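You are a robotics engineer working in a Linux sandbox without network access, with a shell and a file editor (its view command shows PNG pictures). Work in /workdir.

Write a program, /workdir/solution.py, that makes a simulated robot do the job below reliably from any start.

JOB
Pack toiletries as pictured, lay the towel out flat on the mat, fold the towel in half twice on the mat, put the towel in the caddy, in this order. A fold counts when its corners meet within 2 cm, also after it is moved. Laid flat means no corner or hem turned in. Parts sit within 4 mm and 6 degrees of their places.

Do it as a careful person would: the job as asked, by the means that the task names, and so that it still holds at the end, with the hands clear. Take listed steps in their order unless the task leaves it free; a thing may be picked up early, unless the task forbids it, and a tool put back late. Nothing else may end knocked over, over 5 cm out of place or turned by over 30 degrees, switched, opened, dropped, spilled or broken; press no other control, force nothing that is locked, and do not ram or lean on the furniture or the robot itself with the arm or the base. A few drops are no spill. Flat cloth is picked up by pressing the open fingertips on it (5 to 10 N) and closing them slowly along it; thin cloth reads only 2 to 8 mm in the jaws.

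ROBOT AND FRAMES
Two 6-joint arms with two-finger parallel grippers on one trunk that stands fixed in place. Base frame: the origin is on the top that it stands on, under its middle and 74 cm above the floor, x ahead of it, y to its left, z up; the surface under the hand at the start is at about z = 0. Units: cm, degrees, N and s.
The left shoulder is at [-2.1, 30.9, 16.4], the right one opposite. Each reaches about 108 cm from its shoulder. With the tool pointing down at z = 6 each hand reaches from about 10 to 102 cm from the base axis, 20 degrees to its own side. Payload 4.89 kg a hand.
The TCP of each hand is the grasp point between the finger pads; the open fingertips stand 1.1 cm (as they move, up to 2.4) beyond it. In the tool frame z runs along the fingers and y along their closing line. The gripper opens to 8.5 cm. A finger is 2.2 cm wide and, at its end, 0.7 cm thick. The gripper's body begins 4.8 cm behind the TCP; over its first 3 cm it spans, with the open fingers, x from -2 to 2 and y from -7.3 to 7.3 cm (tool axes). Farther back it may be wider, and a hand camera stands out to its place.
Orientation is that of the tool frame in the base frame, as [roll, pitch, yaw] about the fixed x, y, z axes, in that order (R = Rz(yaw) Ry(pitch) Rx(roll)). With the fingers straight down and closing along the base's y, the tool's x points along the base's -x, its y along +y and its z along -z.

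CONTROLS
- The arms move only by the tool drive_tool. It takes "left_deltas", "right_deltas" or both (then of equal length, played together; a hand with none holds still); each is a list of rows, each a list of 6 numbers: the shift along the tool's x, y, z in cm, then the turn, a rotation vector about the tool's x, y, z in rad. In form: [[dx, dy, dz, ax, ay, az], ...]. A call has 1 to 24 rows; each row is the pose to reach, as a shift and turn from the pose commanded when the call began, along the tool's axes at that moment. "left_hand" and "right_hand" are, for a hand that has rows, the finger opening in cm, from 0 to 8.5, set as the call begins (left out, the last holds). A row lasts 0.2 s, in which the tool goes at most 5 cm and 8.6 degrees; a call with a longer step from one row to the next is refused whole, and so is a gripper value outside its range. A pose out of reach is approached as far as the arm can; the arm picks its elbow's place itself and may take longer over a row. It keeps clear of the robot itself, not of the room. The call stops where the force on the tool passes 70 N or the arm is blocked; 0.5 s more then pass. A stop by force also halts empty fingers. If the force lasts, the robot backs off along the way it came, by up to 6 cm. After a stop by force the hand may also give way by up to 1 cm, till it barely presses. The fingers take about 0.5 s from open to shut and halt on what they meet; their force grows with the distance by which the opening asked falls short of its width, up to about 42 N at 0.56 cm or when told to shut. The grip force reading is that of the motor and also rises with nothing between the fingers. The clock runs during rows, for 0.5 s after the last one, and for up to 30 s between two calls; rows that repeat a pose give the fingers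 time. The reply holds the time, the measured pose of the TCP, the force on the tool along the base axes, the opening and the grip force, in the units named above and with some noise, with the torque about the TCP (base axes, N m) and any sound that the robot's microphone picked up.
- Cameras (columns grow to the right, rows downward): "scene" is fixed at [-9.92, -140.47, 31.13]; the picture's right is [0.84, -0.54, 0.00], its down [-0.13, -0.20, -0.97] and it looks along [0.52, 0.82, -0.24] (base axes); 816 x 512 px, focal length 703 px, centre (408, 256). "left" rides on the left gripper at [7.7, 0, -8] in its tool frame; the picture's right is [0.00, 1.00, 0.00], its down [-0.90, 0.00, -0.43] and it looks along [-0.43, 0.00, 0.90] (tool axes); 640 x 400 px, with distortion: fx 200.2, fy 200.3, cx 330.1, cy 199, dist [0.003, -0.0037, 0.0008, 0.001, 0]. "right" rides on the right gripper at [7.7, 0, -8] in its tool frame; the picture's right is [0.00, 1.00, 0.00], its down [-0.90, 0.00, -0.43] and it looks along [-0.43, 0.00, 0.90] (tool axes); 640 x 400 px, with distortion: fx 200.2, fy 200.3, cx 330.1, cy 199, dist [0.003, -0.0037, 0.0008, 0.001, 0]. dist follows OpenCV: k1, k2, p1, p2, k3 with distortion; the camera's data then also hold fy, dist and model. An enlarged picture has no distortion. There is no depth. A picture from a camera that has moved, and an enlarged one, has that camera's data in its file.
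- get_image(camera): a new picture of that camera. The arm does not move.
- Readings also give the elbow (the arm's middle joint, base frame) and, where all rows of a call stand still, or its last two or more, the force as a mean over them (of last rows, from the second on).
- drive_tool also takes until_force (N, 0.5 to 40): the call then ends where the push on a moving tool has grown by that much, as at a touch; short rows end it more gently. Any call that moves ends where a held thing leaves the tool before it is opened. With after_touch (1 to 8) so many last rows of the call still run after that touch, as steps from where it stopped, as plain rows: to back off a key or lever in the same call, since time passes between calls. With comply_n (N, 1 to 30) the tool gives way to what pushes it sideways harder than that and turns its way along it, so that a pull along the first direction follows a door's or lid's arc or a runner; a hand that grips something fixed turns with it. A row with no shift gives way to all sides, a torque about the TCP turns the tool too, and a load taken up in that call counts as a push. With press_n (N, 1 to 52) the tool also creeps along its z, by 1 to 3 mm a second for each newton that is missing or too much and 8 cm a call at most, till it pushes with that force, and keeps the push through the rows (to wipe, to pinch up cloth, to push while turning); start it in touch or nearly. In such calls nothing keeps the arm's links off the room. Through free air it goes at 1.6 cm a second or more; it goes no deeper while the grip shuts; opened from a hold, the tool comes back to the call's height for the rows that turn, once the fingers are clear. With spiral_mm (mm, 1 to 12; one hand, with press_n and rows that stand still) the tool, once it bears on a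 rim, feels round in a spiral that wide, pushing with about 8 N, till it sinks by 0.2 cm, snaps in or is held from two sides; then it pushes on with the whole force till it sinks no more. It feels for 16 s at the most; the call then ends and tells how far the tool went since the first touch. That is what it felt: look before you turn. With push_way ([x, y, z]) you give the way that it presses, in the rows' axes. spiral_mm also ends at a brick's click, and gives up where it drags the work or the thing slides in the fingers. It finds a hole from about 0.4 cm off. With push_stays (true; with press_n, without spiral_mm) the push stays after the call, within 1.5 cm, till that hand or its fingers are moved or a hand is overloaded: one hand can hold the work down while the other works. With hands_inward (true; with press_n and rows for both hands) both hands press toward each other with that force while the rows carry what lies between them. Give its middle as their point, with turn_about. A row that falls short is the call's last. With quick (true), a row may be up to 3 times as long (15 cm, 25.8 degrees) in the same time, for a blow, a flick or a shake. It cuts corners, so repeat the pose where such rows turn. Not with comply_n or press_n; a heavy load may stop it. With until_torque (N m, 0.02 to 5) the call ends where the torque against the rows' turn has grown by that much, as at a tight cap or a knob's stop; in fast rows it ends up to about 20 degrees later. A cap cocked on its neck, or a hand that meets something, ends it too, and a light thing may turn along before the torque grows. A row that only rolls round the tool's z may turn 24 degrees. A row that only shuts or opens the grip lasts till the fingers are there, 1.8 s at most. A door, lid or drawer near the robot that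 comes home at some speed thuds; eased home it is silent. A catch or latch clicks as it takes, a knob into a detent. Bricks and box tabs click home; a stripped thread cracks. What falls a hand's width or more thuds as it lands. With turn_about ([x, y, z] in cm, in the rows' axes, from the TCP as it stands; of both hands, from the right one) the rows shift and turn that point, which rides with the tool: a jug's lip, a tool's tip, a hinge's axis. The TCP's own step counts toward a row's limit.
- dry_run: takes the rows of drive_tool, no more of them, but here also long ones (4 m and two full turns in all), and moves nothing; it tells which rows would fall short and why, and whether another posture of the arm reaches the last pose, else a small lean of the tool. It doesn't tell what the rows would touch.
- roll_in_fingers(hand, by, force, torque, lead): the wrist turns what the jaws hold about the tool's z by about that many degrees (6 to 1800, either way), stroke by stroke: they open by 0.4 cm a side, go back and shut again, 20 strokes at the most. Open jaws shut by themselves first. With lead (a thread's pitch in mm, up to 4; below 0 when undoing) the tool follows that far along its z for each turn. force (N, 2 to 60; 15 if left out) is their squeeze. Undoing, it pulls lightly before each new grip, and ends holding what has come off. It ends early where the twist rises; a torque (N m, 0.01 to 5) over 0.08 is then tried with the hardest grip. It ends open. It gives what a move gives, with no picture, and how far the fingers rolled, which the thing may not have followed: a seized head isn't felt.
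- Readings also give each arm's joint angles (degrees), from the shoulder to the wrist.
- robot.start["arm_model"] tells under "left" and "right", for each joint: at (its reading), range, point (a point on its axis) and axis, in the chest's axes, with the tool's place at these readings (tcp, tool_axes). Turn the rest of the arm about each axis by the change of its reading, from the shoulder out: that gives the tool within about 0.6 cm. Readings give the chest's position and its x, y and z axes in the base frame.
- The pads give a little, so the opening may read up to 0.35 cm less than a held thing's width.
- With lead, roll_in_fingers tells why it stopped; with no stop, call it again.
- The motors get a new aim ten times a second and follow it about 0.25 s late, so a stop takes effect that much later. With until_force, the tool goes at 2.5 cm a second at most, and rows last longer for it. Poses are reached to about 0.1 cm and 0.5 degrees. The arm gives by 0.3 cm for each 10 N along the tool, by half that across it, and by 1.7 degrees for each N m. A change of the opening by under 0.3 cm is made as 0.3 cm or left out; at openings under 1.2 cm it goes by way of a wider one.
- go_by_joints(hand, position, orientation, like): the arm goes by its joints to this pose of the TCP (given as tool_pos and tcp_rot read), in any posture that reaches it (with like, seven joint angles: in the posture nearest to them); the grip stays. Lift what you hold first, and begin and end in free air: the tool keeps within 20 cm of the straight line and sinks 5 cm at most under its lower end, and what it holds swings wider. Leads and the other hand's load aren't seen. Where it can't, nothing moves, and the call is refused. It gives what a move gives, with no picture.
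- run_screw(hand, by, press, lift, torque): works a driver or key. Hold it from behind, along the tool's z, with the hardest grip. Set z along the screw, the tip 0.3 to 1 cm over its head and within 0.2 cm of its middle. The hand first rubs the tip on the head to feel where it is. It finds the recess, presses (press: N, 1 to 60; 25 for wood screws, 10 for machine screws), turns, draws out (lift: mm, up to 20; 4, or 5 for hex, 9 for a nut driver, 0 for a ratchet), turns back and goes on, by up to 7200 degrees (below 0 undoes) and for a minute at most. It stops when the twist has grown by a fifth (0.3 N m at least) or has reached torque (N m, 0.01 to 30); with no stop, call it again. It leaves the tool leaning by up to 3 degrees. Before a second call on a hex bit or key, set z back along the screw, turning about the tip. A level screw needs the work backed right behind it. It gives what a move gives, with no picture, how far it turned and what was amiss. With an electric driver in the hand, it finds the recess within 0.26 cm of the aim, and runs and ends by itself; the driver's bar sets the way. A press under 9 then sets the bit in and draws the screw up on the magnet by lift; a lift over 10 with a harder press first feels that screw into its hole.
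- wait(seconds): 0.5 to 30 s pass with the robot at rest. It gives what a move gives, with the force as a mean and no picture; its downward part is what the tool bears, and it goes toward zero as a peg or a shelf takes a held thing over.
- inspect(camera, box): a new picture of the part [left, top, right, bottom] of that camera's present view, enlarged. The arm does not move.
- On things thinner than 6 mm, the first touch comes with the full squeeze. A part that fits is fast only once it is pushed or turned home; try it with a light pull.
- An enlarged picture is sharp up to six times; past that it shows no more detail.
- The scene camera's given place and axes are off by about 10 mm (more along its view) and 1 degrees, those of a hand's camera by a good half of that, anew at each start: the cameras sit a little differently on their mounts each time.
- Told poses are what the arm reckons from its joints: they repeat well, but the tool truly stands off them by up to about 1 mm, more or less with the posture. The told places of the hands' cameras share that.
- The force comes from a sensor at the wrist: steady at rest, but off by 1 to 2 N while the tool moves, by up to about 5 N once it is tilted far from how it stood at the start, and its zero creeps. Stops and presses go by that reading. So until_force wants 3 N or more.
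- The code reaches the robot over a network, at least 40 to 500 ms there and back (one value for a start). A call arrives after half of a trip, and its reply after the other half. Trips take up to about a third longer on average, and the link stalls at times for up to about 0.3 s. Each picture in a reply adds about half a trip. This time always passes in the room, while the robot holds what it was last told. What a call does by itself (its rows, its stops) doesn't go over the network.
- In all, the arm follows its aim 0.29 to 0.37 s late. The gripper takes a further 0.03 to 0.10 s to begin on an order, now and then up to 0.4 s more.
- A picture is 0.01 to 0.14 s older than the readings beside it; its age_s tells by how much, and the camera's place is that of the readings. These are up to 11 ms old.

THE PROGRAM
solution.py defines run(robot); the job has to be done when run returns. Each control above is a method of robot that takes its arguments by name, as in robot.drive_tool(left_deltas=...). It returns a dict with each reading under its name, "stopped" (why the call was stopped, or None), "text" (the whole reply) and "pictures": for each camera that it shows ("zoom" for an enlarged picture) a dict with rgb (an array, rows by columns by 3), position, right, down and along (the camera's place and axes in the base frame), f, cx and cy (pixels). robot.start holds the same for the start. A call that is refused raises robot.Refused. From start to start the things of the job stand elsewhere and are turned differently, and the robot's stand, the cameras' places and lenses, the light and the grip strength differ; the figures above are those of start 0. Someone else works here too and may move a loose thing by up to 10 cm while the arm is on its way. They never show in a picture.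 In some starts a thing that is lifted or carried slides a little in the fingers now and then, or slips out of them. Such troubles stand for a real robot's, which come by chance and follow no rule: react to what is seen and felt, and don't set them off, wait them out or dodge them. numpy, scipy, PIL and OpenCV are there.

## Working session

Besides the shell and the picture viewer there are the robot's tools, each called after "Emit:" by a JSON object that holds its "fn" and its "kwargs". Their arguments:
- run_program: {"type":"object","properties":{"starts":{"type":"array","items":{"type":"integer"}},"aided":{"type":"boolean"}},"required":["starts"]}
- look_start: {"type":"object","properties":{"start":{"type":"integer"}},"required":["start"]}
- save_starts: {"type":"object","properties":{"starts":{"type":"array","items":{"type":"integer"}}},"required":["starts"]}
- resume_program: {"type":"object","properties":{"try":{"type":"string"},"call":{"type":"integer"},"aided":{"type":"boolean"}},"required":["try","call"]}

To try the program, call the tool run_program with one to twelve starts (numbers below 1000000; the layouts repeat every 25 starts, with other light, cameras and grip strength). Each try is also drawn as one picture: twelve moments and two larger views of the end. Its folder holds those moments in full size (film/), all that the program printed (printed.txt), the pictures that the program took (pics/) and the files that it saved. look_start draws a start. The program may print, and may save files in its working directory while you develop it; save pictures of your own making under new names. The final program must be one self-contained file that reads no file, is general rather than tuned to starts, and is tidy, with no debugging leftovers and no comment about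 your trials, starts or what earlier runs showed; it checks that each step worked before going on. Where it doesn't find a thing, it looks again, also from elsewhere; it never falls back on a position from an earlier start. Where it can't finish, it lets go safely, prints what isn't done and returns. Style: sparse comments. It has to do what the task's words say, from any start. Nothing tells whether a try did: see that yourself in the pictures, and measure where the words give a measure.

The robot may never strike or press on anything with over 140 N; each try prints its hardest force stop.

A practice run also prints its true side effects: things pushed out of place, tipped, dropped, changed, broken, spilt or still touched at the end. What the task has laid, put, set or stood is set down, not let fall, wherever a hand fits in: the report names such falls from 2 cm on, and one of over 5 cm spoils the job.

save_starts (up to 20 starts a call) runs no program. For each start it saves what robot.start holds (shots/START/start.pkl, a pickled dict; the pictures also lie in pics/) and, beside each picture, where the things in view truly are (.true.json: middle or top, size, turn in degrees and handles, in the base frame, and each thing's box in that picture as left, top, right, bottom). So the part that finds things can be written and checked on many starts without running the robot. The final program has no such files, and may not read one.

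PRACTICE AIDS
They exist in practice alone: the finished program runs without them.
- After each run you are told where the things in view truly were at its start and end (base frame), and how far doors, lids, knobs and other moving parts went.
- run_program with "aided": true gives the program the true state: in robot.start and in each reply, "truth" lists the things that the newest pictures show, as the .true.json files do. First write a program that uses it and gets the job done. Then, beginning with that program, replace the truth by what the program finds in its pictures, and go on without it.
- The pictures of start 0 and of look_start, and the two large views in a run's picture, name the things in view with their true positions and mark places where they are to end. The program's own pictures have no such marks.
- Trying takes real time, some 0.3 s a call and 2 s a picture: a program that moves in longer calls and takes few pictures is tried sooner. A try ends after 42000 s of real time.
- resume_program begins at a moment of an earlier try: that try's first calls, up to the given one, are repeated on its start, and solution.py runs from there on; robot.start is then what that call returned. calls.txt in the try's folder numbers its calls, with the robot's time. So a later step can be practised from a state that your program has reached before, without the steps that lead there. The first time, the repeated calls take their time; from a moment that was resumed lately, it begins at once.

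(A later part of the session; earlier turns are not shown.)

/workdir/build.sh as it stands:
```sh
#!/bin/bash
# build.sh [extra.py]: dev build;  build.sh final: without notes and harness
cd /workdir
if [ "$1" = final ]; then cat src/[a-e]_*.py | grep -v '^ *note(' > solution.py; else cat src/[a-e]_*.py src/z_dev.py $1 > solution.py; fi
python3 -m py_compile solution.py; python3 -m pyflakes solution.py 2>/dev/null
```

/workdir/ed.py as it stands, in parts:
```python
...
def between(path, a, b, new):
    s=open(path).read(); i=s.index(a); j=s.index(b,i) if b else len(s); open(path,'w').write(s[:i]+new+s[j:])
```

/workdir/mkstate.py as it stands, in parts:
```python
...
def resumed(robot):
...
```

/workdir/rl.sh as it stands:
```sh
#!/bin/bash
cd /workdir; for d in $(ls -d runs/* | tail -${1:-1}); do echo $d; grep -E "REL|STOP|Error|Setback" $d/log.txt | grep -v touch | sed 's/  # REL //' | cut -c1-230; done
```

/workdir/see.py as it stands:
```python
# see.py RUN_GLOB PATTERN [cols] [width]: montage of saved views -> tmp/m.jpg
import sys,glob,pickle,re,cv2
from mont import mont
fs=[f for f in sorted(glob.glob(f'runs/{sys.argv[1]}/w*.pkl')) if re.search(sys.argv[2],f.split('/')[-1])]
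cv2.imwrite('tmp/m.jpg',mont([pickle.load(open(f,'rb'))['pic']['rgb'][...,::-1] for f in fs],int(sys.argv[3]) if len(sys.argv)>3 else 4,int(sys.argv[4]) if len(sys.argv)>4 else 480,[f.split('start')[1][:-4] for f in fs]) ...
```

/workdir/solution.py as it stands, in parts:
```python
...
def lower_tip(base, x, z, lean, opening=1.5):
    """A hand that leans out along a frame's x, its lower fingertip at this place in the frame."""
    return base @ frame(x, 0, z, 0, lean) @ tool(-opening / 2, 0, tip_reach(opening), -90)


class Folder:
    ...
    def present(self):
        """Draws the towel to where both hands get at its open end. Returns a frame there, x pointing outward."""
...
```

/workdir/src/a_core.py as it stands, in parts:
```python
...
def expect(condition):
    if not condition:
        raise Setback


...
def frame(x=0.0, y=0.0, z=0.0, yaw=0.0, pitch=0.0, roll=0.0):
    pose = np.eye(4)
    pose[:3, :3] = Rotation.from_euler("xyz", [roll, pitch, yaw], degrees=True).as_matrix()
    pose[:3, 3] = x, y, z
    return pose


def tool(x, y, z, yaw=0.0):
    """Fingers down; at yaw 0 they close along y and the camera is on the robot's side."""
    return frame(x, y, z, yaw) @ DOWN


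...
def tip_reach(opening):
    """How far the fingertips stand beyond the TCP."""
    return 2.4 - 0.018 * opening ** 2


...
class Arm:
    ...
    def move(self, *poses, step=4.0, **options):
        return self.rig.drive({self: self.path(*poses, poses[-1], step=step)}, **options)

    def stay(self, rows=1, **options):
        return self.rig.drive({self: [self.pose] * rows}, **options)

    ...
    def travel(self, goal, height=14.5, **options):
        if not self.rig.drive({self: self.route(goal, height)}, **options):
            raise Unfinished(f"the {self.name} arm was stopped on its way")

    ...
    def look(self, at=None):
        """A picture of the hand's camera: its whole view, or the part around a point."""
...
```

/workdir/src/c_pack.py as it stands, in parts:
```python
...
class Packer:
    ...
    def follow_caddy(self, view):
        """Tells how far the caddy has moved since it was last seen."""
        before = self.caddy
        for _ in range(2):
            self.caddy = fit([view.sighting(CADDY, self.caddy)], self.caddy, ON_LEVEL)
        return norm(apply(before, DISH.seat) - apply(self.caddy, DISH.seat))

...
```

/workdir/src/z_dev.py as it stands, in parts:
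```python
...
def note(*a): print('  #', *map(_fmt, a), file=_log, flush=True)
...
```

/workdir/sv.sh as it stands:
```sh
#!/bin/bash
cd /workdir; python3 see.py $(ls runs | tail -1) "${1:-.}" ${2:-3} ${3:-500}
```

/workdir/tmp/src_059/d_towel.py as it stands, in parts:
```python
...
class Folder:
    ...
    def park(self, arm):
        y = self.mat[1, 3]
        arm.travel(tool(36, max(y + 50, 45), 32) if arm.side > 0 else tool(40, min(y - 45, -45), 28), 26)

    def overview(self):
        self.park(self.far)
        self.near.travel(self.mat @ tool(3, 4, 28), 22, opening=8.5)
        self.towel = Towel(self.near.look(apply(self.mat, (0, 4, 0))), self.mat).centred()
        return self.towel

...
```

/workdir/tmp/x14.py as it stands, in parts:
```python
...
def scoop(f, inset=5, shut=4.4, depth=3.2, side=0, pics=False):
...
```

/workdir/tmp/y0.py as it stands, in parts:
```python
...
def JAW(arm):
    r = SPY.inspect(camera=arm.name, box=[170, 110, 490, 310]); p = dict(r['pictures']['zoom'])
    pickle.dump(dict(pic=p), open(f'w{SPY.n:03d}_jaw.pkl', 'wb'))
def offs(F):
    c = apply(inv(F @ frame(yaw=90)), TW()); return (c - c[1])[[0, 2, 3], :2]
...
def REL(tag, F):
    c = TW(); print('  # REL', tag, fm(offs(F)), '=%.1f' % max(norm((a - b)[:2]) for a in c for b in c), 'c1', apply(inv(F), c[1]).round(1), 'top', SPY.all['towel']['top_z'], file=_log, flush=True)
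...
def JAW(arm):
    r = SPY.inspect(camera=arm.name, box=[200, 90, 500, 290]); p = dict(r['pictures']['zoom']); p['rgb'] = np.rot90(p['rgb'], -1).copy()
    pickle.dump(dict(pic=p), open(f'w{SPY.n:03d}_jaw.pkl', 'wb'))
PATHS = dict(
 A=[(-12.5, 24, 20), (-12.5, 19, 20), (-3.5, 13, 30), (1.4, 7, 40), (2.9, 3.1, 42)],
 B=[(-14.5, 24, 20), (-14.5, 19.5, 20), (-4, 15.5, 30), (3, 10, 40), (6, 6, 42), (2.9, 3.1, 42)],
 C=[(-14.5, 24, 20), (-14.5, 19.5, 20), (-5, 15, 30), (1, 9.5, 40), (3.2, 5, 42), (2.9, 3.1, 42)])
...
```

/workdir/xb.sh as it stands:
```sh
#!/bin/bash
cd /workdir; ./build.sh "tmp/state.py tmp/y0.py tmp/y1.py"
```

View /workdir/tmp/m.jpg

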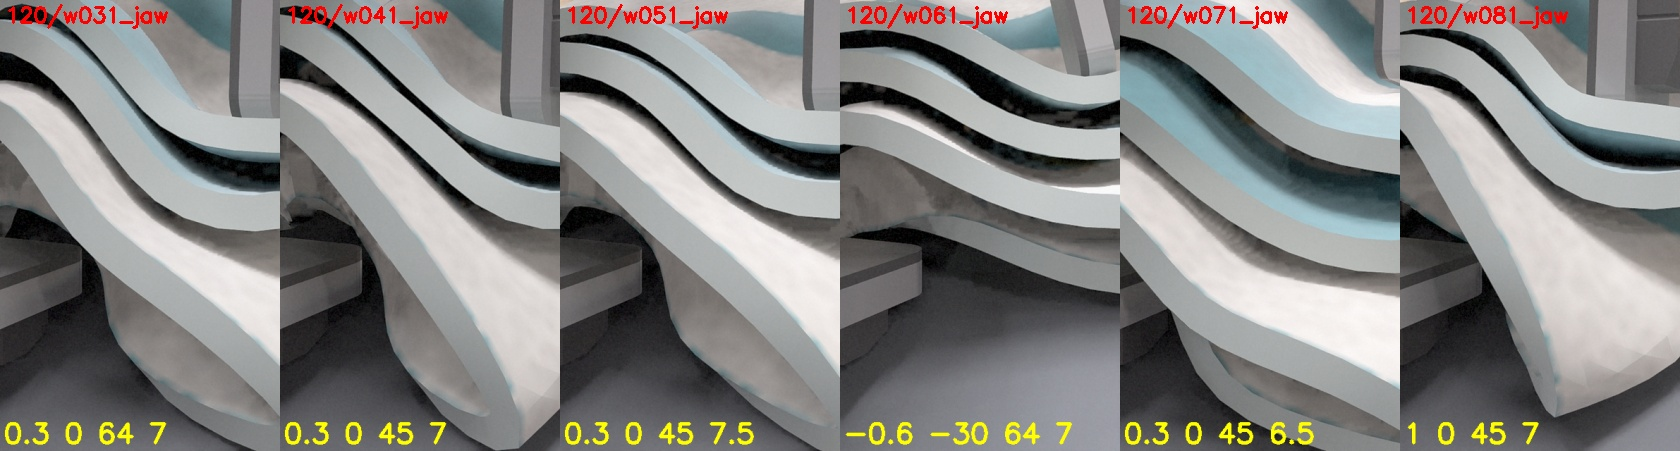

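```bash
cd /workdir; cat >> tmp/y0.py <<'E'
def xscoop3(f, end, inset=4.5, side=0.4, depth=3.3, pick=50, second=5.5, pics=False):
    arm, helper = f.rig.right, f.rig.left; REL('before', end); mid = end @ frame(y=side)
    T = lambda x, z, lean, o=6: lower_tip(mid, x, z, lean, o)
    arm.travel(T(7, 2, 55), 10, opening=6)
    stops = [end @ frame(-inset, 0, h, 0, -30) @ tool(0, 0, tip_reach(8.5)) for h in (6.5, 4, 0.3)]
    helper.travel(stops[0], 20, opening=8.5); helper.move(stops[1]); helper.move(stops[2], step=0.4, until_force=3.5)
    helper.stay(2, opening=7, press_n=6)
    arm.move(T(1, 0.72, 48)); arm.move(T(-1, 0.72, 48), T(-1.8, 1.0, 62), step=0.3); REL('half', end)
    helper.stay(2, opening=second, press_n=6)
    arm.move(T(-depth, 1.0, 62), step=0.4); REL('in', end); pics and JAW(arm)
    for o in (4, 2.5, 0): arm.move(T(-depth, 1.2, pick, max(o, 1.5)), opening=o)
    helper.move(helper.pose @ frame(z=-6)); f.park(helper)
    REL(f'shut {arm.opening}', end)
    arm.move(lower_tip(mid, -6, 10, 35), lower_tip(mid, -16, 26, 20), step=2)
E
cat > tmp/y1.py <<'E'
def dev_run(robot):
    f = resumed(robot); arm = f.rig.right; f.overview()
    xscoop3(f, f.present())
    C = f.packer.caddy @ frame(y=1); B = lambda *p: lower_tip(C, *p)
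    arm.travel(B(-8, 26, 20)); pick = 50; REL('hang', C)
    for k, name in enumerate('BCABCA'):
        way = PATHS[name]
        arm.move(*[B(*p) for p in way], step=1.2)
        arm.move(B(*way[-1], 4.5), opening=4.5); arm.stay(2)
        REL(f'p{pick} {name}', C); o = offs(C)
        pick = 42
        if k == 0: break
    arm.move(B(8.5, 6, 42, 4.5), step=0.6); REL('end', C)
    arm.travel(f.packer.caddy @ tool(-2, -1, 16.4, -90), opening=8.5); arm.look(); REL('end', C)
E
./xb.sh
```

```text
(no output)
```

Emit:
{"fn": "resume_program", "kwargs": {"try": "060_start120", "call": 186, "aided": true}}

```text
start 120: the program ran to its end; ended at 465 s after 35 calls; force stops 0; side effects: none; picture: runs/073_start120/film.png
truly, at the start (base frame, cm): caddy middle [26.9, -92.2, 1.6], turned -95.0 degrees; soap dish middle [31.5, -68.5, 1.3], turned -90.0 degrees; pink soap middle [40.0, -68.5, 1.6], turned -85.0 degrees; travel shampoo middle [46.0, -76.6, 5.1], turned 0.0 degrees; soap dish lid middle [48.3, -68.5, 1.5], turned -90.0 degrees; shampoo cap middle [35.0, -76.6, 1.3], turned 90.0 degrees; towel middle [32.4, -21.6, 0.4], its own corners [[18.9, 1.6, 0.6], [17.9, -42.5, 0.4], [45.4, -44.2, 0.4], [46.3, -0.2, 0.3]], 100% lying open; mat top [38.5, -33.0, 0.2], turned -90.0 degrees; caddy top [22.2, -91.8, 0.4], turned -95.0 degrees; mosquito trap middle [47.0, 4.5, 6.8], turned -90.0 degrees; emergency lantern middle [47.3, 16.4, 7.5], turned -90.0 degrees; green lead middle [32.0, 13.8, 0.2]; white toiletry tray middle [40.0, -71.0, 0.6], turned -90.0 degrees; yellow lead middle [22.5, 10.3, 0.2]; wifi router middle [48.1, 27.8, 7.3], turned -90.0 degrees
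truly, at the end (base frame, cm): caddy middle [26.8, -92.3, 1.6], turned -95.0 degrees; soap dish middle [39.8, -89.6, 1.3], turned -96.0 degrees; travel shampoo middle [38.9, -99.2, 5.1], turned -95.0 degrees; soap dish lid middle [39.8, -89.6, 2.6], turned -96.0 degrees; shampoo cap middle [38.9, -99.2, 9.5], turned 85.0 degrees; towel middle [23.6, -91.6, 1.6], its own corners [[33.1, -98.6, 2.5], [32.6, -98.6, 0.7], [33.7, -99.1, 1.4], [33.5, -98.8, 1.9]], 27% lying open; mat top [38.5, -33.0, 0.2], turned -90.0 degrees; caddy top [22.2, -91.9, 0.4], turned -95.0 degrees; white toiletry tray middle [40.0, -71.0, 0.6], turned -90.0 degrees; charging chart middle [63.9, 39.0, 18.7], turned -90.0 degrees; battery pack middle [47.1, 61.2, 6.9], turned -90.0 degrees; wifi router middle [48.1, 27.8, 7.3], turned -90.0 degrees; green small plug middle [34.2, 28.5, 0.5], turned 0.0 degrees; green wide plug middle [29.8, 28.7, 0.5], turned 0.0 degrees; yellow small plug middle [24.7, 24.2, 0.6], turned 0.0 degrees; emergency lantern middle [47.3, 16.4, 7.5], turned -90.0 degrees
```

```bash
cd /workdir && ./rl.sh 1; ./sv.sh dev_run 1 700
```

```text
runs/073_start120
before (0.2 0.6)(-0.4 -0.4)(0.3 -0.5) =1.2 c1 [-0.8 -6.7  0.4] top 3.3
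half (-0.1 0.9)(-0.5 -0.5)(0.2 -0.5) =1.4 c1 [-0.5 -5.1  0.5] top 4.8
in (-0.4 0.8)(-0.6 -0.6)(0.2 -0.3) =1.4 c1 [-0.4 -4.1  0.6] top 5.2
24 xscoop3 l t=431.1 p=[29.15, -20.04, 8.4] r=[-179.9, 30.0, 143.9] F=[0.3, -0.1, 1.1] o=5.44 g=0.2  STOP row 3 (left hand): the held thing left the tool; the commanded pose is now the measured one 
shut 1.15 (-1.5 0.3)(-1.3 -0.7)(-0.9 -0.5) =1.5 c1 [-1.  -4.3  0.4] top 4.1
hang (-4.3 3.1)(-4.3 0.6)(-4.4 1.5) =5.3 c1 [-5.1 -2.1 24.7] top 29.3
p50 B (-1.1 -0.2)(-0.6 -1.3)(-0.7 -0.7) =1.4 c1 [ 5.9 -4.3  1.4] top 6.8
end (0.0 -0.5)(-0.4 -1.1)(-0.1 -0.9) =1.2 c1 [ 6.3 -6.9  0.7] top 3.8
end (0.0 -0.5)(-0.4 -1.1)(-0.1 -0.9) =1.2 c1 [ 6.3 -6.9  0.7] top 3.8
1
```

View /workdir/tmp/m.jpg

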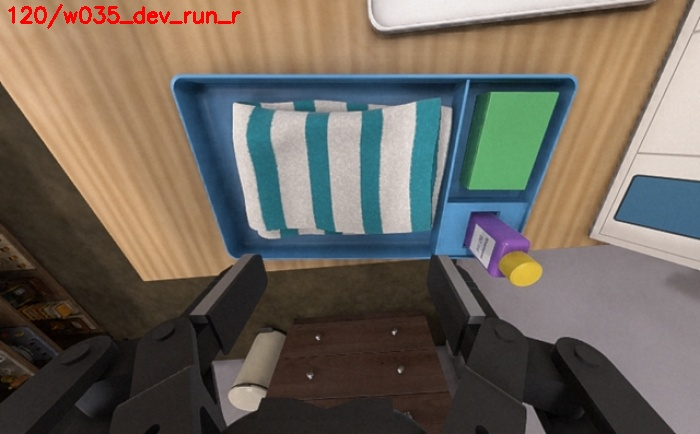

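```bash
cd /workdir && cat ed.py tmp/x7.py tmp/ids.py | cut -c1-200
```

```text
A,V,P,T,R=['/workdir/src/'+n+'.py' for n in ('a_core','b_vision','c_pack','d_towel','e_run')]
def sub(path, a, b):
    s=open(path).read(); assert s.count(a)==1,(path,a,s.count(a)); open(path,'w').write(s.replace(a,b))
def between(path, a, b, new):
    s=open(path).read(); i=s.index(a); j=s.index(b,i) if b else len(s); open(path,'w').write(s[:i]+new+s[j:])
def dev_run(robot):
    note('start', start_id(robot))
    rig = Rig(robot)
    rig.drive({arm: arm.path(tool(*arm.pose[:2, 3], 38)) for arm in (rig.left, rig.right)})
    rig.left.travel(tool(36, 55, 40))
    p = Packer(rig.right); p.find_caddy()
    try: Folder(rig, p).run()
    except Unfinished as e: note('material UNFINISHED', e)

_IDS = {3: [58.83, -36.65, 33.85, 53.53, 16.82, 34.38], 75: [20.66, -92.88, 26.61, 47.45, -0.98, 28.99], 23: [64.99, -41.84, 32.33, 64.53, 18.35, 26.0], 8: [20.8, -91.77, 28.44, 47.44, -2.14, 28.2], 5
def start_id(robot):
    p = np.r_[robot.start['right_tool_pos'], robot.start['left_tool_pos']]
    return min(_IDS, key=lambda k: norm(p - _IDS[k]))
```

```bash
cd /workdir && python3 - <<'E'
from ed import *
between(T,'    def scoop(self, end):',None,'''    def scoop(self, end):
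        """The left hand bunches the open end into an arch, and the right one gets a finger under it."""
        arm, helper = self.rig.right, self.rig.left
        middle = end @ frame(y=0.4)
        arm.travel(lower_tip(middle, 7, 2, 55, 6), 10, opening=6)
        stops = [end @ frame(-4.5, 0, z, 0, -30) @ tool(0, 0, tip_reach(8.5)) for z in (6.5, 4, 0.3)]
        helper.travel(stops[0], 20, opening=8.5)
        helper.move(stops[1])
        helper.move(stops[2], step=0.4, until_force=3.5)
        helper.stay(2, opening=7, press_n=6)
        arm.move(lower_tip(middle, 1, 0.72, 48, 6))
        arm.move(lower_tip(middle, -1, 0.72, 48, 6), lower_tip(middle, -1.8, 1, 62, 6), step=0.3)
        helper.stay(2, opening=5.5, press_n=6)
        arm.move(lower_tip(middle, -3.3, 1, 62, 6), step=0.4)
        for opening in (4, 2.5, 0):
            arm.move(lower_tip(middle, -3.3, 1.2, 50, max(opening, 1.5)), opening=opening)
        helper.move(helper.pose @ frame(z=-6), opening=6.5)
        self.park(helper)
        note("STAGE scooped", arm.opening)
        expect(arm.move(lower_tip(middle, -6, 10, 35), lower_tip(middle, -16, 26, 20), step=2))

    def lay_in(self):
        """Lands the hanging crease at the bay's near wall and draws the towel taut toward the divider."""
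        arm, packer = self.rig.right, self.packer

        def over_bay(*place):
            return lower_tip(packer.caddy @ frame(y=1), *place)

        for _ in range(3):
            arm.travel(over_bay(-8, 26, 20))
            moved = packer.follow_caddy(arm.look())
            note("STAGE hang", moved, packer.caddy)
            if moved < 1:
                break
        way = [(-14.5, 24, 20), (-14.5, 19.5, 20), (-4, 15.5, 30), (3, 10, 40), (6, 6, 42), (2.9, 3.1, 42)]
        expect(arm.move(*(over_bay(*place) for place in way), step=1.2))
        arm.move(over_bay(*way[-1], 4.5), opening=4.5)
        arm.move(over_bay(8.5, 6, 42, 4.5), step=0.6)


''')
E
./build.sh "tmp/ids.py tmp/x7.py"
```

```text
(no output)
```

Emit:
{"fn": "run_program", "kwargs": {"starts": [0,2,3,4,6,8,9,12,14,16,19,22], "aided": true}}

```text
start 0: the program ran to its end; ended at 292 s after 108 calls; force stops 0; side effects: none; picture: runs/074_start0/film.png
truly, at the start (base frame, cm): caddy middle [29.3, -91.4, 1.6], turned -90.0 degrees; soap dish middle [29.2, -68.5, 1.3], turned -92.0 degrees; pink soap middle [37.7, -68.8, 1.6], turned -87.0 degrees; travel shampoo middle [43.5, -77.0, 5.1], turned -2.0 degrees; soap dish lid middle [46.0, -69.0, 1.5], turned -92.0 degrees; shampoo cap middle [32.5, -76.7, 1.3], turned 88.0 degrees; towel middle [33.1, -20.4, 0.4], its own corners [[21.3, 3.8, 0.3], [17.3, -40.1, 0.5], [44.6, -43.6, 0.4], [48.3, -0.3, 0.3]], 100% lying open; mat top [38.5, -33.0, 0.2], turned -90.0 degrees; caddy top [24.6, -91.4, 0.4], turned -90.0 degrees; mosquito trap middle [47.0, 4.5, 6.8], turned -90.0 degrees; emergency lantern middle [47.3, 16.4, 7.5], turned -90.0 degrees; white toiletry tray middle [37.6, -71.3, 0.6], turned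 -92.0 degrees; green lead middle [32.0, 13.8, 0.2]; wifi router middle [48.1, 27.8, 7.3], turned -90.0 degrees; yellow lead middle [22.5, 10.3, 0.2]
truly, at the end (base frame, cm): caddy middle [29.3, -91.4, 1.6], turned -90.0 degrees; soap dish middle [29.2, -68.5, 1.3], turned -92.0 degrees; pink soap middle [37.7, -68.8, 1.6], turned -87.0 degrees; travel shampoo middle [43.5, -77.0, 5.1], turned -2.0 degrees; soap dish lid middle [46.0, -69.0, 1.5], turned -92.0 degrees; shampoo cap middle [32.5, -76.7, 1.3], turned 88.0 degrees; towel middle [28.3, -91.0, 2.3], its own corners [[37.9, -97.4, 4.8], [36.9, -94.1, 0.7], [38.8, -96.9, 3.8], [38.6, -96.6, 4.3]], 24% lying open; mat top [38.5, -33.0, 0.2], turned -90.0 degrees; caddy top [24.6, -91.4, 0.4], turned -90.0 degrees; white toiletry tray middle [37.6, -71.3, 0.6], turned -92.0 degrees; charging chart middle [63.9, 39.0, 18.7], turned -90.0 degrees; wifi router middle [48.1, 27.8, 7.3], turned -90.0 degrees; green small plug middle [34.2, 28.5, 0.5], turned 0.0 degrees; green wide plug middle [29.8, 28.6, 0.5], turned 0.0 degrees; caddy leaflet middle [64.6, -82.0, 13.3], turned -90.0 degrees; yellow small plug middle [24.7, 24.2, 0.6], turned 0.0 degrees

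start 2: the program ran to its end; ended at 243 s after 106 calls; force stops 0; side effects: none; picture: runs/074_start2/film.png
truly, at the start (base frame, cm): caddy middle [32.4, -62.6, 1.6], turned -88.0 degrees; soap dish middle [29.8, -39.4, 1.3], turned -90.0 degrees; pink soap middle [38.3, -39.4, 1.6], turned -85.0 degrees; travel shampoo middle [44.3, -47.5, 5.1], turned 0.0 degrees; soap dish lid middle [46.6, -39.4, 1.5], turned -90.0 degrees; shampoo cap middle [33.3, -47.5, 1.3], turned 90.0 degrees; towel middle [38.0, 10.5, 0.4], its own corners [[29.3, 35.7, 0.7], [20.0, -7.4, 0.4], [46.8, -14.0, 0.4], [54.9, 29.1, 1.0]], 100% lying open; mat top [38.5, -3.0, 0.2], turned -90.0 degrees; caddy top [27.7, -62.7, 0.4], turned -88.0 degrees
truly, at the end (base frame, cm): caddy middle [32.4, -62.6, 1.6], turned -88.0 degrees; soap dish middle [29.8, -39.4, 1.3], turned -90.0 degrees; pink soap middle [38.3, -39.4, 1.6], turned -85.0 degrees; travel shampoo middle [44.3, -47.5, 5.1], turned 0.0 degrees; soap dish lid middle [46.6, -39.4, 1.5], turned -90.0 degrees; shampoo cap middle [33.3, -47.5, 1.3], turned 90.0 degrees; towel middle [30.7, -61.4, 2.2], its own corners [[41.2, -66.5, 4.8], [40.0, -64.6, 2.0], [42.4, -66.3, 4.1], [41.1, -66.5, 4.2]], 25% lying open; mat top [38.5, -3.0, 0.2], turned -90.0 degrees; caddy top [27.7, -62.7, 0.4], turned -88.0 degrees; emergency lantern middle [47.3, 46.4, 7.5], turned -90.0 degrees; white toiletry tray middle [38.3, -41.9, 0.6], turned -90.0 degrees; mosquito trap middle [46.3, 34.9, 6.8], turned -84.0 degrees; green lead middle [32.0, 43.8, 0.2]; yellow lead middle [22.5, 40.3, 0.2]; caddy leaflet middle [64.6, -52.0, 13.3], turned -90.0 degrees; charging chart middle [63.8, 69.0, 18.7], turned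 -90.0 degrees

start 3: the program ran to its end; ended at 500 s after 229 calls; force stops 0; side effects: none; picture: runs/074_start3/film.png
truly, at the start (base frame, cm): caddy middle [36.1, -41.2, 1.6], turned -90.0 degrees; soap dish middle [32.0, -18.7, 1.3], turned -90.0 degrees; pink soap middle [40.5, -18.7, 1.6], turned -85.0 degrees; travel shampoo middle [46.5, -26.8, 5.1], turned 0.0 degrees; soap dish lid middle [48.8, -18.7, 1.5], turned -90.0 degrees; shampoo cap middle [35.5, -26.8, 1.3], turned 90.0 degrees; towel middle [37.9, 29.8, 0.4], its own corners [[21.7, 51.1, 1.0], [26.3, 7.3, 0.4], [53.8, 9.3, 0.4], [48.1, 50.4, 0.3]], 100% lying open; mat top [38.5, 17.0, 0.2], turned -90.0 degrees; caddy top [31.4, -41.2, 0.4], turned -90.0 degrees; caddy leaflet middle [64.6, -32.0, 13.3], turned -90.0 degrees; white toiletry tray middle [40.5, -21.2, 0.6], turned -90.0 degrees
truly, at the end (base frame, cm): caddy middle [36.1, -41.2, 1.6], turned -90.0 degrees; soap dish middle [32.0, -18.7, 1.3], turned -90.0 degrees; pink soap middle [40.5, -18.7, 1.6], turned -85.0 degrees; travel shampoo middle [46.5, -26.8, 5.1], turned 0.0 degrees; soap dish lid middle [48.8, -18.7, 1.5], turned -90.0 degrees; shampoo cap middle [35.5, -26.8, 1.3], turned 90.0 degrees; towel middle [44.4, 6.2, 2.0], its own corners [[43.8, 0.3, 3.6], [56.0, -2.4, 0.6], [50.5, -5.5, 0.8], [48.3, 2.8, 3.9]], 26% lying open; mat top [38.5, 17.0, 0.2], turned -90.0 degrees; caddy top [31.4, -41.2, 0.4], turned -90.0 degrees; white toiletry tray middle [40.5, -21.2, 0.6], turned -90.0 degrees; caddy leaflet middle [64.6, -32.0, 13.3], turned -90.0 degrees

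start 4: the program ran to its end; ended at 311 s after 119 calls; force stops 0; side effects: none; picture: runs/074_start4/film.png
truly, at the start (base frame, cm): caddy middle [35.3, -51.2, 1.6], turned -92.0 degrees; soap dish middle [31.5, -28.5, 1.3], turned -90.0 degrees; pink soap middle [40.0, -28.5, 1.6], turned -85.0 degrees; travel shampoo middle [46.0, -36.6, 5.1], turned 0.0 degrees; soap dish lid middle [48.3, -28.5, 1.5], turned -90.0 degrees; shampoo cap middle [35.0, -36.6, 1.3], turned 90.0 degrees; towel middle [33.2, 20.2, 0.4], its own corners [[20.4, 43.8, 0.5], [18.2, -0.3, 0.4], [45.7, -2.5, 0.4], [47.0, 40.6, 0.1]], 100% lying open; mat top [38.5, 7.0, 0.2], turned -90.0 degrees; caddy top [30.6, -51.0, 0.4], turned -92.0 degrees; caddy leaflet middle [64.6, -42.0, 13.3], turned -90.0 degrees; white toiletry tray middle [40.0, -31.0, 0.6], turned -90.0 degrees
truly, at the end (base frame, cm): caddy middle [35.3, -51.2, 1.6], turned -92.0 degrees; soap dish middle [31.5, -28.5, 1.3], turned -90.0 degrees; pink soap middle [40.0, -28.5, 1.6], turned -85.0 degrees; travel shampoo middle [46.0, -36.6, 5.1], turned 0.0 degrees; soap dish lid middle [48.3, -28.5, 1.5], turned -90.0 degrees; shampoo cap middle [35.0, -36.6, 1.3], turned 90.0 degrees; towel middle [32.7, -49.5, 2.5], its own corners [[42.8, -56.7, 3.3], [32.6, -54.7, 0.7], [42.5, -56.1, 1.3], [42.6, -56.8, 2.3]], 24% lying open; mat top [38.5, 7.0, 0.2], turned -90.0 degrees; caddy top [30.6, -51.0, 0.4], turned -92.0 degrees; white toiletry tray middle [40.0, -31.0, 0.6], turned -90.0 degrees; emergency lantern middle [47.3, 56.4, 7.5], turned -90.0 degrees; mosquito trap middle [46.8, 44.5, 6.8], turned -91.0 degrees; green lead middle [32.0, 53.8, 0.2]; caddy leaflet middle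 [64.6, -42.0, 13.3], turned -90.0 degrees; charging chart middle [63.8, 79.0, 18.7], turned -90.0 degrees

start 6: the program ran to its end; ended at 247 s after 106 calls; force stops 0; side effects: none; picture: runs/074_start6/film.png
truly, at the start (base frame, cm): caddy middle [34.5, -92.2, 1.6], turned -89.0 degrees; soap dish middle [30.7, -69.4, 1.3], turned -89.0 degrees; pink soap middle [39.2, -69.3, 1.6], turned -84.0 degrees; travel shampoo middle [45.3, -77.4, 5.1], turned 1.0 degrees; soap dish lid middle [47.5, -69.3, 1.5], turned -89.0 degrees; shampoo cap middle [34.3, -77.5, 1.3], turned 91.0 degrees; towel middle [34.6, -21.3, 0.4], its own corners [[21.6, 2.2, 1.0], [19.6, -41.8, 0.4], [47.1, -44.2, 0.4], [49.1, -0.2, 0.3]], 100% lying open; mat top [38.5, -33.0, 0.2], turned -90.0 degrees; caddy top [29.8, -92.3, 0.4], turned -89.0 degrees; mosquito trap middle [47.0, 4.5, 6.8], turned -90.0 degrees; emergency lantern middle [47.3, 16.4, 7.5], turned -90.0 degrees; green lead middle [32.0, 13.8, 0.2]; yellow lead middle [22.5, 10.3, 0.2]; wifi router middle [48.1, 27.8, 7.3], turned -90.0 degrees; white toiletry tray middle [39.2, -71.8, 0.6], turned -89.0 degrees; green small plug middle [34.2, 28.5, 0.5], turned 0.0 degrees
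truly, at the end (base frame, cm): caddy middle [34.5, -92.2, 1.6], turned -89.0 degrees; pink soap middle [39.2, -69.3, 1.6], turned -84.0 degrees; travel shampoo middle [45.3, -77.4, 5.1], turned 1.0 degrees; soap dish lid middle [47.5, -69.3, 1.5], turned -89.0 degrees; shampoo cap middle [34.3, -77.5, 1.3], turned 91.0 degrees; towel middle [32.3, -92.0, 2.1], its own corners [[42.1, -97.7, 3.7], [42.1, -96.4, 0.7], [42.0, -94.9, 1.1], [42.6, -97.4, 3.4]], 25% lying open; mat top [38.5, -33.0, 0.2], turned -90.0 degrees; caddy top [29.8, -92.3, 0.4], turned -89.0 degrees; white toiletry tray middle [39.2, -71.8, 0.6], turned -89.0 degrees; charging chart middle [63.9, 39.0, 18.7], turned -90.0 degrees; wifi router middle [48.1, 27.8, 7.3], turned -90.0 degrees; caddy leaflet middle [64.6, -82.0, 13.3], turned -90.0 degrees; green small plug middle [34.2, 28.5, 0.5], turned 0.0 degrees; green wide plug middle [29.8, 28.7, 0.5], turned 0.0 degrees; yellow small plug middle [24.7, 24.2, 0.6], turned 0.0 degrees; emergency lantern middle [47.3, 16.4, 7.5], turned -90.0 degrees

start 8: the program ran to its end; ended at 262 s after 107 calls; force stops 0; side effects: none; picture: runs/074_start8/film.png
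truly, at the start (base frame, cm): caddy middle [31.1, -61.9, 1.6], turned -94.0 degrees; soap dish middle [31.5, -38.5, 1.3], turned -90.0 degrees; pink soap middle [40.0, -38.5, 1.6], turned -85.0 degrees; travel shampoo middle [46.0, -46.6, 5.1], turned 0.0 degrees; soap dish lid middle [48.3, -38.5, 1.5], turned -90.0 degrees; shampoo cap middle [35.0, -46.6, 1.3], turned 90.0 degrees; towel middle [37.8, 10.8, 0.5], its own corners [[23.0, 33.2, 1.0], [25.0, -10.7, 0.4], [52.3, -10.6, 0.4], [48.9, 29.9, 1.5]], 99% lying open; mat top [38.5, -3.0, 0.2], turned -90.0 degrees; caddy top [26.4, -61.5, 0.4], turned -94.0 degrees; mosquito trap middle [47.0, 34.5, 6.8], turned -90.0 degrees
truly, at the end (base frame, cm): caddy middle [31.1, -61.9, 1.6], turned -94.0 degrees; soap dish middle [31.5, -38.5, 1.3], turned -90.0 degrees; pink soap middle [40.0, -38.5, 1.6], turned -85.0 degrees; travel shampoo middle [46.0, -46.6, 5.1], turned 0.0 degrees; soap dish lid middle [48.3, -38.5, 1.5], turned -90.0 degrees; shampoo cap middle [35.0, -46.6, 1.3], turned 90.0 degrees; towel middle [29.2, -61.2, 2.1], its own corners [[37.9, -67.7, 4.2], [38.3, -65.9, 0.7], [39.0, -67.3, 3.8], [38.0, -68.7, 3.8]], 24% lying open; mat top [38.5, -3.0, 0.2], turned -90.0 degrees; caddy top [26.4, -61.5, 0.4], turned -94.0 degrees; emergency lantern middle [47.3, 46.4, 7.5], turned -90.0 degrees; white toiletry tray middle [40.0, -41.0, 0.6], turned -90.0 degrees; wifi router middle [48.1, 57.8, 7.3], turned -90.0 degrees; mosquito trap middle [47.0, 34.5, 6.8], turned -90.0 degrees; green lead middle [32.0, 43.8, 0.2]; yellow lead middle [22.5, 40.3, 0.2]; caddy leaflet middle [64.6, -52.0, 13.3], turned -90.0 degrees

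start 9: the program ran to its end; ended at 307 s after 112 calls; force stops 0; side effects: none; picture: runs/074_start9/film.png
truly, at the start (base frame, cm): caddy middle [33.4, -92.8, 1.6], turned -93.0 degrees; soap dish middle [28.5, -68.5, 1.3], turned -91.0 degrees; pink soap middle [37.0, -68.7, 1.6], turned -86.0 degrees; travel shampoo middle [42.8, -76.9, 5.1], turned -1.0 degrees; soap dish lid middle [45.3, -68.9, 1.5], turned -91.0 degrees; shampoo cap middle [31.8, -76.7, 1.3], turned 89.0 degrees; towel middle [42.1, -21.4, 0.4], its own corners [[27.9, 1.2, 0.3], [28.6, -43.0, 0.4], [56.2, -43.2, 0.4], [54.9, 0.8, 0.8]], 100% lying open; mat top [38.5, -33.0, 0.2], turned -90.0 degrees; caddy top [28.7, -92.5, 0.4], turned -93.0 degrees; mosquito trap middle [46.7, 4.7, 6.8], turned -93.0 degrees; emergency lantern middle [47.3, 16.4, 7.5], turned -90.0 degrees; green lead middle [32.0, 13.8, 0.2]; wifi router middle [48.1, 27.8, 7.3], turned -90.0 degrees; white toiletry tray middle [37.0, -71.2, 0.6], turned -91.0 degrees; green small plug middle [34.2, 28.5, 0.5], turned 0.0 degrees; green wide plug middle [29.8, 28.7, 0.5], turned 0.0 degrees
truly, at the end (base frame, cm): caddy middle [33.4, -92.8, 1.6], turned -93.0 degrees; soap dish middle [28.5, -68.5, 1.3], turned -91.0 degrees; pink soap middle [37.0, -68.7, 1.6], turned -86.0 degrees; travel shampoo middle [42.8, -76.9, 5.1], turned -1.0 degrees; soap dish lid middle [45.3, -68.9, 1.5], turned -91.0 degrees; shampoo cap middle [31.8, -76.7, 1.3], turned 89.0 degrees; towel middle [31.3, -92.2, 2.2], its own corners [[39.5, -99.2, 2.6], [40.4, -97.9, 0.7], [40.5, -99.2, 1.3], [40.4, -99.0, 1.9]], 24% lying open; mat top [38.5, -33.0, 0.2], turned -90.0 degrees; caddy top [28.7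, -92.5, 0.4], turned -93.0 degrees; white toiletry tray middle [37.0, -71.2, 0.6], turned -91.0 degrees; charging chart middle [63.9, 39.0, 18.7], turned -90.0 degrees; battery pack middle [47.1, 61.2, 6.9], turned -90.0 degrees; wifi router middle [48.1, 27.8, 7.3], turned -90.0 degrees; caddy leaflet middle [64.3, -81.9, 13.3], turned -90.0 degrees; green small plug middle [34.2, 28.5, 0.5], turned 0.0 degrees; green wide plug middle [29.8, 28.7, 0.5], turned 0.0 degrees

start 12: the program ran to its end; ended at 449 s after 180 calls; force stops 1, the hardest at 89 N; side effects: caddy leaflet is still touched; picture: runs/074_start12/film.png
truly, at the start (base frame, cm): caddy middle [36.4, -41.8, 1.6], turned -88.0 degrees; soap dish middle [30.2, -18.6, 1.3], turned -90.0 degrees; pink soap middle [38.7, -18.6, 1.6], turned -85.0 degrees; travel shampoo middle [44.7, -26.7, 5.1], turned 0.0 degrees; soap dish lid middle [47.0, -18.6, 1.5], turned -90.0 degrees; shampoo cap middle [33.7, -26.7, 1.3], turned 90.0 degrees; towel middle [33.6, 30.9, 0.4], its own corners [[20.7, 54.5, 0.3], [18.6, 10.4, 0.4], [46.0, 8.0, 0.4], [47.7, 51.7, 0.2]], 100% lying open; mat top [38.5, 17.0, 0.2], turned -90.0 degrees; caddy top [31.7, -42.0, 0.4], turned -88.0 degrees; caddy leaflet middle [64.6, -32.0, 13.3], turned -90.0 degrees; white toiletry tray middle [38.7, -21.1, 0.6], turned -90.0 degrees
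truly, at the end (base frame, cm): caddy middle [36.9, -37.7, 1.6], turned -88.0 degrees; soap dish middle [33.4, -15.6, 1.3], turned -92.0 degrees; pink soap middle [41.2, -15.2, 1.6], turned -94.0 degrees; travel shampoo middle [47.2, -15.5, 2.6], turned -38.0 degrees; soap dish lid middle [51.5, -15.1, 1.5], turned -90.0 degrees; shampoo cap middle [37.0, -23.9, 1.3], turned 89.0 degrees; towel middle [56.7, 1.6, 1.9], its own corners [[50.8, -2.2, 4.1], [54.9, -10.2, 0.4], [59.4, -4.1, 3.8], [56.2, -7.3, 7.7]], 25% lying open; mat top [38.5, 17.0, 0.2], turned -90.0 degrees; caddy top [32.2, -37.9, 0.4], turned -88.0 degrees; caddy leaflet middle [67.4, -32.3, 14.5], turned -90.0 degrees; white toiletry tray middle [42.3, -19.0, 0.6], turned -90.0 degrees

start 14: the program ran to its end; ended at 293 s after 110 calls; force stops 0; side effects: none; picture: runs/074_start14/film.png
truly, at the start (base frame, cm): caddy middle [33.2, -91.1, 1.6], turned -89.0 degrees; soap dish middle [31.5, -68.5, 1.3], turned -90.0 degrees; pink soap middle [40.0, -68.5, 1.6], turned -85.0 degrees; travel shampoo middle [46.0, -76.6, 5.1], turned 0.0 degrees; soap dish lid middle [48.3, -68.5, 1.5], turned -90.0 degrees; shampoo cap middle [35.0, -76.6, 1.3], turned 90.0 degrees; towel middle [33.8, -19.8, 0.4], its own corners [[23.7, 5.0, 0.8], [16.6, -38.5, 0.3], [43.6, -44.0, 0.4], [50.4, -0.5, 0.3]], 100% lying open; mat top [38.5, -33.0, 0.2], turned -90.0 degrees; caddy top [28.5, -91.2, 0.4], turned -89.0 degrees; mosquito trap middle [47.0, 4.5, 6.8], turned -90.0 degrees; emergency lantern middle [47.3, 16.4, 7.5], turned -90.0 degrees; green lead middle [32.0, 13.8, 0.2]; white toiletry tray middle [40.0, -71.0, 0.6], turned -90.0 degrees; yellow lead middle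 [22.5, 10.3, 0.2]; wifi router middle [48.1, 27.8, 7.3], turned -90.0 degrees
truly, at the end (base frame, cm): caddy middle [33.2, -91.1, 1.6], turned -89.0 degrees; soap dish middle [31.5, -68.5, 1.3], turned -90.0 degrees; pink soap middle [40.0, -68.5, 1.6], turned -85.0 degrees; travel shampoo middle [46.0, -76.6, 5.1], turned 0.0 degrees; soap dish lid middle [48.3, -68.5, 1.5], turned -90.0 degrees; shampoo cap middle [35.0, -76.6, 1.3], turned 90.0 degrees; towel middle [31.4, -90.7, 2.0], its own corners [[41.0, -96.8, 4.3], [40.8, -93.4, 0.7], [42.8, -95.9, 4.1], [41.6, -95.9, 4.2]], 25% lying open; mat top [38.5, -33.0, 0.2], turned -90.0 degrees; caddy top [28.5, -91.2, 0.4], turned -89.0 degrees; white toiletry tray middle [40.0, -71.0, 0.6], turned -90.0 degrees; charging chart middle [63.9, 39.0, 18.7], turned -90.0 degrees; battery pack middle [47.1, 61.2, 6.9], turned -90.0 degrees; wifi router middle [48.1, 27.8, 7.3], turned -90.0 degrees; caddy leaflet middle [64.9, -82.5, 13.3], turned -90.0 degrees; green small plug middle [34.2, 28.5, 0.5], turned 0.0 degrees; green wide plug middle [29.8, 28.7, 0.5], turned 0.0 degrees

start 16: the program ran to its end; ended at 488 s after 219 calls; force stops 0; side effects: none; picture: runs/074_start16/film.png
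truly, at the start (base frame, cm): caddy middle [36.0, -41.6, 1.6], turned -90.0 degrees; soap dish middle [31.5, -18.5, 1.3], turned -90.0 degrees; pink soap middle [40.0, -18.5, 1.6], turned -85.0 degrees; travel shampoo middle [46.0, -26.6, 5.1], turned 0.0 degrees; soap dish lid middle [48.3, -18.5, 1.5], turned -90.0 degrees; shampoo cap middle [35.0, -26.6, 1.3], turned 90.0 degrees; towel middle [38.5, 29.1, 0.4], its own corners [[26.7, 53.2, 0.3], [22.6, 9.3, 0.4], [50.0, 5.8, 0.4], [53.2, 49.7, 0.9]], 100% lying open; mat top [38.5, 17.0, 0.2], turned -90.0 degrees; caddy top [31.3, -41.6, 0.4], turned -90.0 degrees; caddy leaflet middle [64.6, -32.0, 13.3], turned -90.0 degrees; white toiletry tray middle [40.0, -21.0, 0.6], turned -90.0 degrees; mosquito trap middle [47.0, 54.5, 6.8], turned -90.0 degrees
truly, at the end (base frame, cm): caddy middle [36.0, -41.6, 1.6], turned -90.0 degrees; soap dish middle [31.5, -18.5, 1.3], turned -90.0 degrees; pink soap middle [40.0, -18.5, 1.6], turned -85.0 degrees; travel shampoo middle [46.0, -26.6, 5.1], turned 0.0 degrees; soap dish lid middle [48.3, -18.5, 1.5], turned -90.0 degrees; shampoo cap middle [35.0, -26.6, 1.3], turned 90.0 degrees; towel middle [18.8, -6.1, 1.9], its own corners [[15.2, -13.4, 1.0], [30.2, -11.6, 0.4], [20.0, -16.5, 2.1], [10.0, -12.6, 0.3]], 27% lying open; mat top [38.5, 17.0, 0.2], turned -90.0 degrees; caddy top [31.3, -41.6, 0.4], turned -90.0 degrees; white toiletry tray middle [40.0, -21.0, 0.6], turned -90.0 degrees; caddy leaflet middle [64.6, -32.0, 13.3], turned -90.0 degrees

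start 19: the program ran to its end; ended at 217 s after 88 calls; force stops 0; side effects: none; picture: runs/074_start19/film.png
truly, at the start (base frame, cm): caddy middle [36.5, -37.1, 1.6], turned -92.0 degrees; soap dish middle [22.2, -14.2, 1.3], turned -87.0 degrees; pink soap middle [30.7, -13.8, 1.6], turned -82.0 degrees; travel shampoo middle [37.1, -21.6, 5.1], turned 3.0 degrees; soap dish lid middle [39.0, -13.4, 1.5], turned -87.0 degrees; shampoo cap middle [26.1, -22.1, 1.3], turned 93.0 degrees; towel middle [37.0, 34.7, 0.5], its own corners [[17.9, 53.5, 0.3], [27.9, 11.3, 0.4], [54.9, 16.2, 0.4], [44.6, 54.8, 2.0]], 100% lying open; mat top [38.5, 22.0, 0.2], turned -90.0 degrees; caddy top [31.8, -36.9, 0.4], turned -92.0 degrees; caddy leaflet middle [64.6, -27.0, 13.3], turned -90.0 degrees; white toiletry tray middle [30.8, -16.3, 0.6], turned -87.0 degrees; mosquito trap middle [47.0, 59.5, 6.8], turned -90.0 degrees
truly, at the end (base frame, cm): caddy middle [36.5, -37.1, 1.6], turned -92.0 degrees; soap dish middle [22.2, -14.2, 1.3], turned -87.0 degrees; pink soap middle [30.7, -13.8, 1.6], turned -82.0 degrees; travel shampoo middle [37.1, -21.6, 5.1], turned 3.0 degrees; soap dish lid middle [39.0, -13.4, 1.5], turned -87.0 degrees; shampoo cap middle [26.1, -22.1, 1.3], turned 93.0 degrees; towel middle [26.3, 18.3, 1.3], its own corners [[30.2, 7.3, 2.5], [29.4, 7.0, 0.4], [29.7, 6.7, 1.1], [31.9, 6.7, 1.4]], 28% lying open; mat top [38.5, 22.0, 0.2], turned -90.0 degrees; caddy top [31.8, -36.9, 0.4], turned -92.0 degrees; white toiletry tray middle [30.8, -16.3, 0.6], turned -87.0 degrees; caddy leaflet middle [64.6, -27.0, 13.3], turned -90.0 degrees

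start 22: the program ran to its end; ended at 236 s after 104 calls; force stops 0; side effects: none; picture: runs/074_start22/film.png
truly, at the start (base frame, cm): caddy middle [33.6, -51.5, 1.6], turned -89.0 degrees; soap dish middle [27.7, -28.7, 1.3], turned -88.0 degrees; pink soap middle [36.2, -28.4, 1.6], turned -83.0 degrees; travel shampoo middle [42.4, -36.4, 5.1], turned 2.0 degrees; soap dish lid middle [44.5, -28.2, 1.5], turned -88.0 degrees; shampoo cap middle [31.4, -36.7, 1.3], turned 92.0 degrees; towel middle [37.8, 19.6, 0.4], its own corners [[24.6, 42.9, 0.8], [23.2, -1.1, 0.4], [50.7, -3.1, 0.4], [50.7, 39.8, 1.3]], 100% lying open; mat top [38.5, 7.0, 0.2], turned -90.0 degrees; caddy top [28.9, -51.6, 0.4], turned -89.0 degrees; caddy leaflet middle [64.6, -42.0, 13.3], turned -90.0 degrees; white toiletry tray middle [36.3, -30.9, 0.6], turned -88.0 degrees; mosquito trap middle [46.9, 44.6, 6.8], turned -91.0 degrees
truly, at the end (base frame, cm): caddy middle [33.6, -51.5, 1.6], turned -89.0 degrees; soap dish middle [27.7, -28.7, 1.3], turned -88.0 degrees; pink soap middle [36.2, -28.4, 1.6], turned -83.0 degrees; travel shampoo middle [42.4, -36.4, 5.1], turned 2.0 degrees; soap dish lid middle [44.5, -28.2, 1.5], turned -88.0 degrees; shampoo cap middle [31.4, -36.7, 1.3], turned 92.0 degrees; towel middle [31.7, -51.7, 2.1], its own corners [[41.3, -57.2, 3.8], [41.2, -54.2, 1.3], [41.2, -55.9, 2.7], [42.4, -56.8, 3.6]], 25% lying open; caddy top [28.9, -51.6, 0.4], turned -89.0 degrees; white toiletry tray middle [36.3, -30.9, 0.6], turned -88.0 degrees; emergency lantern middle [47.3, 56.4, 7.5], turned -90.0 degrees; mosquito trap middle [46.9, 44.6, 6.8], turned -91.0 degrees; wifi router middle [48.1, 67.8, 7.3],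 turned -90.0 degrees; green lead middle [32.0, 53.8, 0.2]; green small plug middle [34.2, 68.5, 0.5], turned 0.0 degrees; caddy leaflet middle [64.6, -42.0, 13.3], turned -90.0 degrees; charging chart middle [63.9, 79.0, 18.7], turned -90.0 degrees
```

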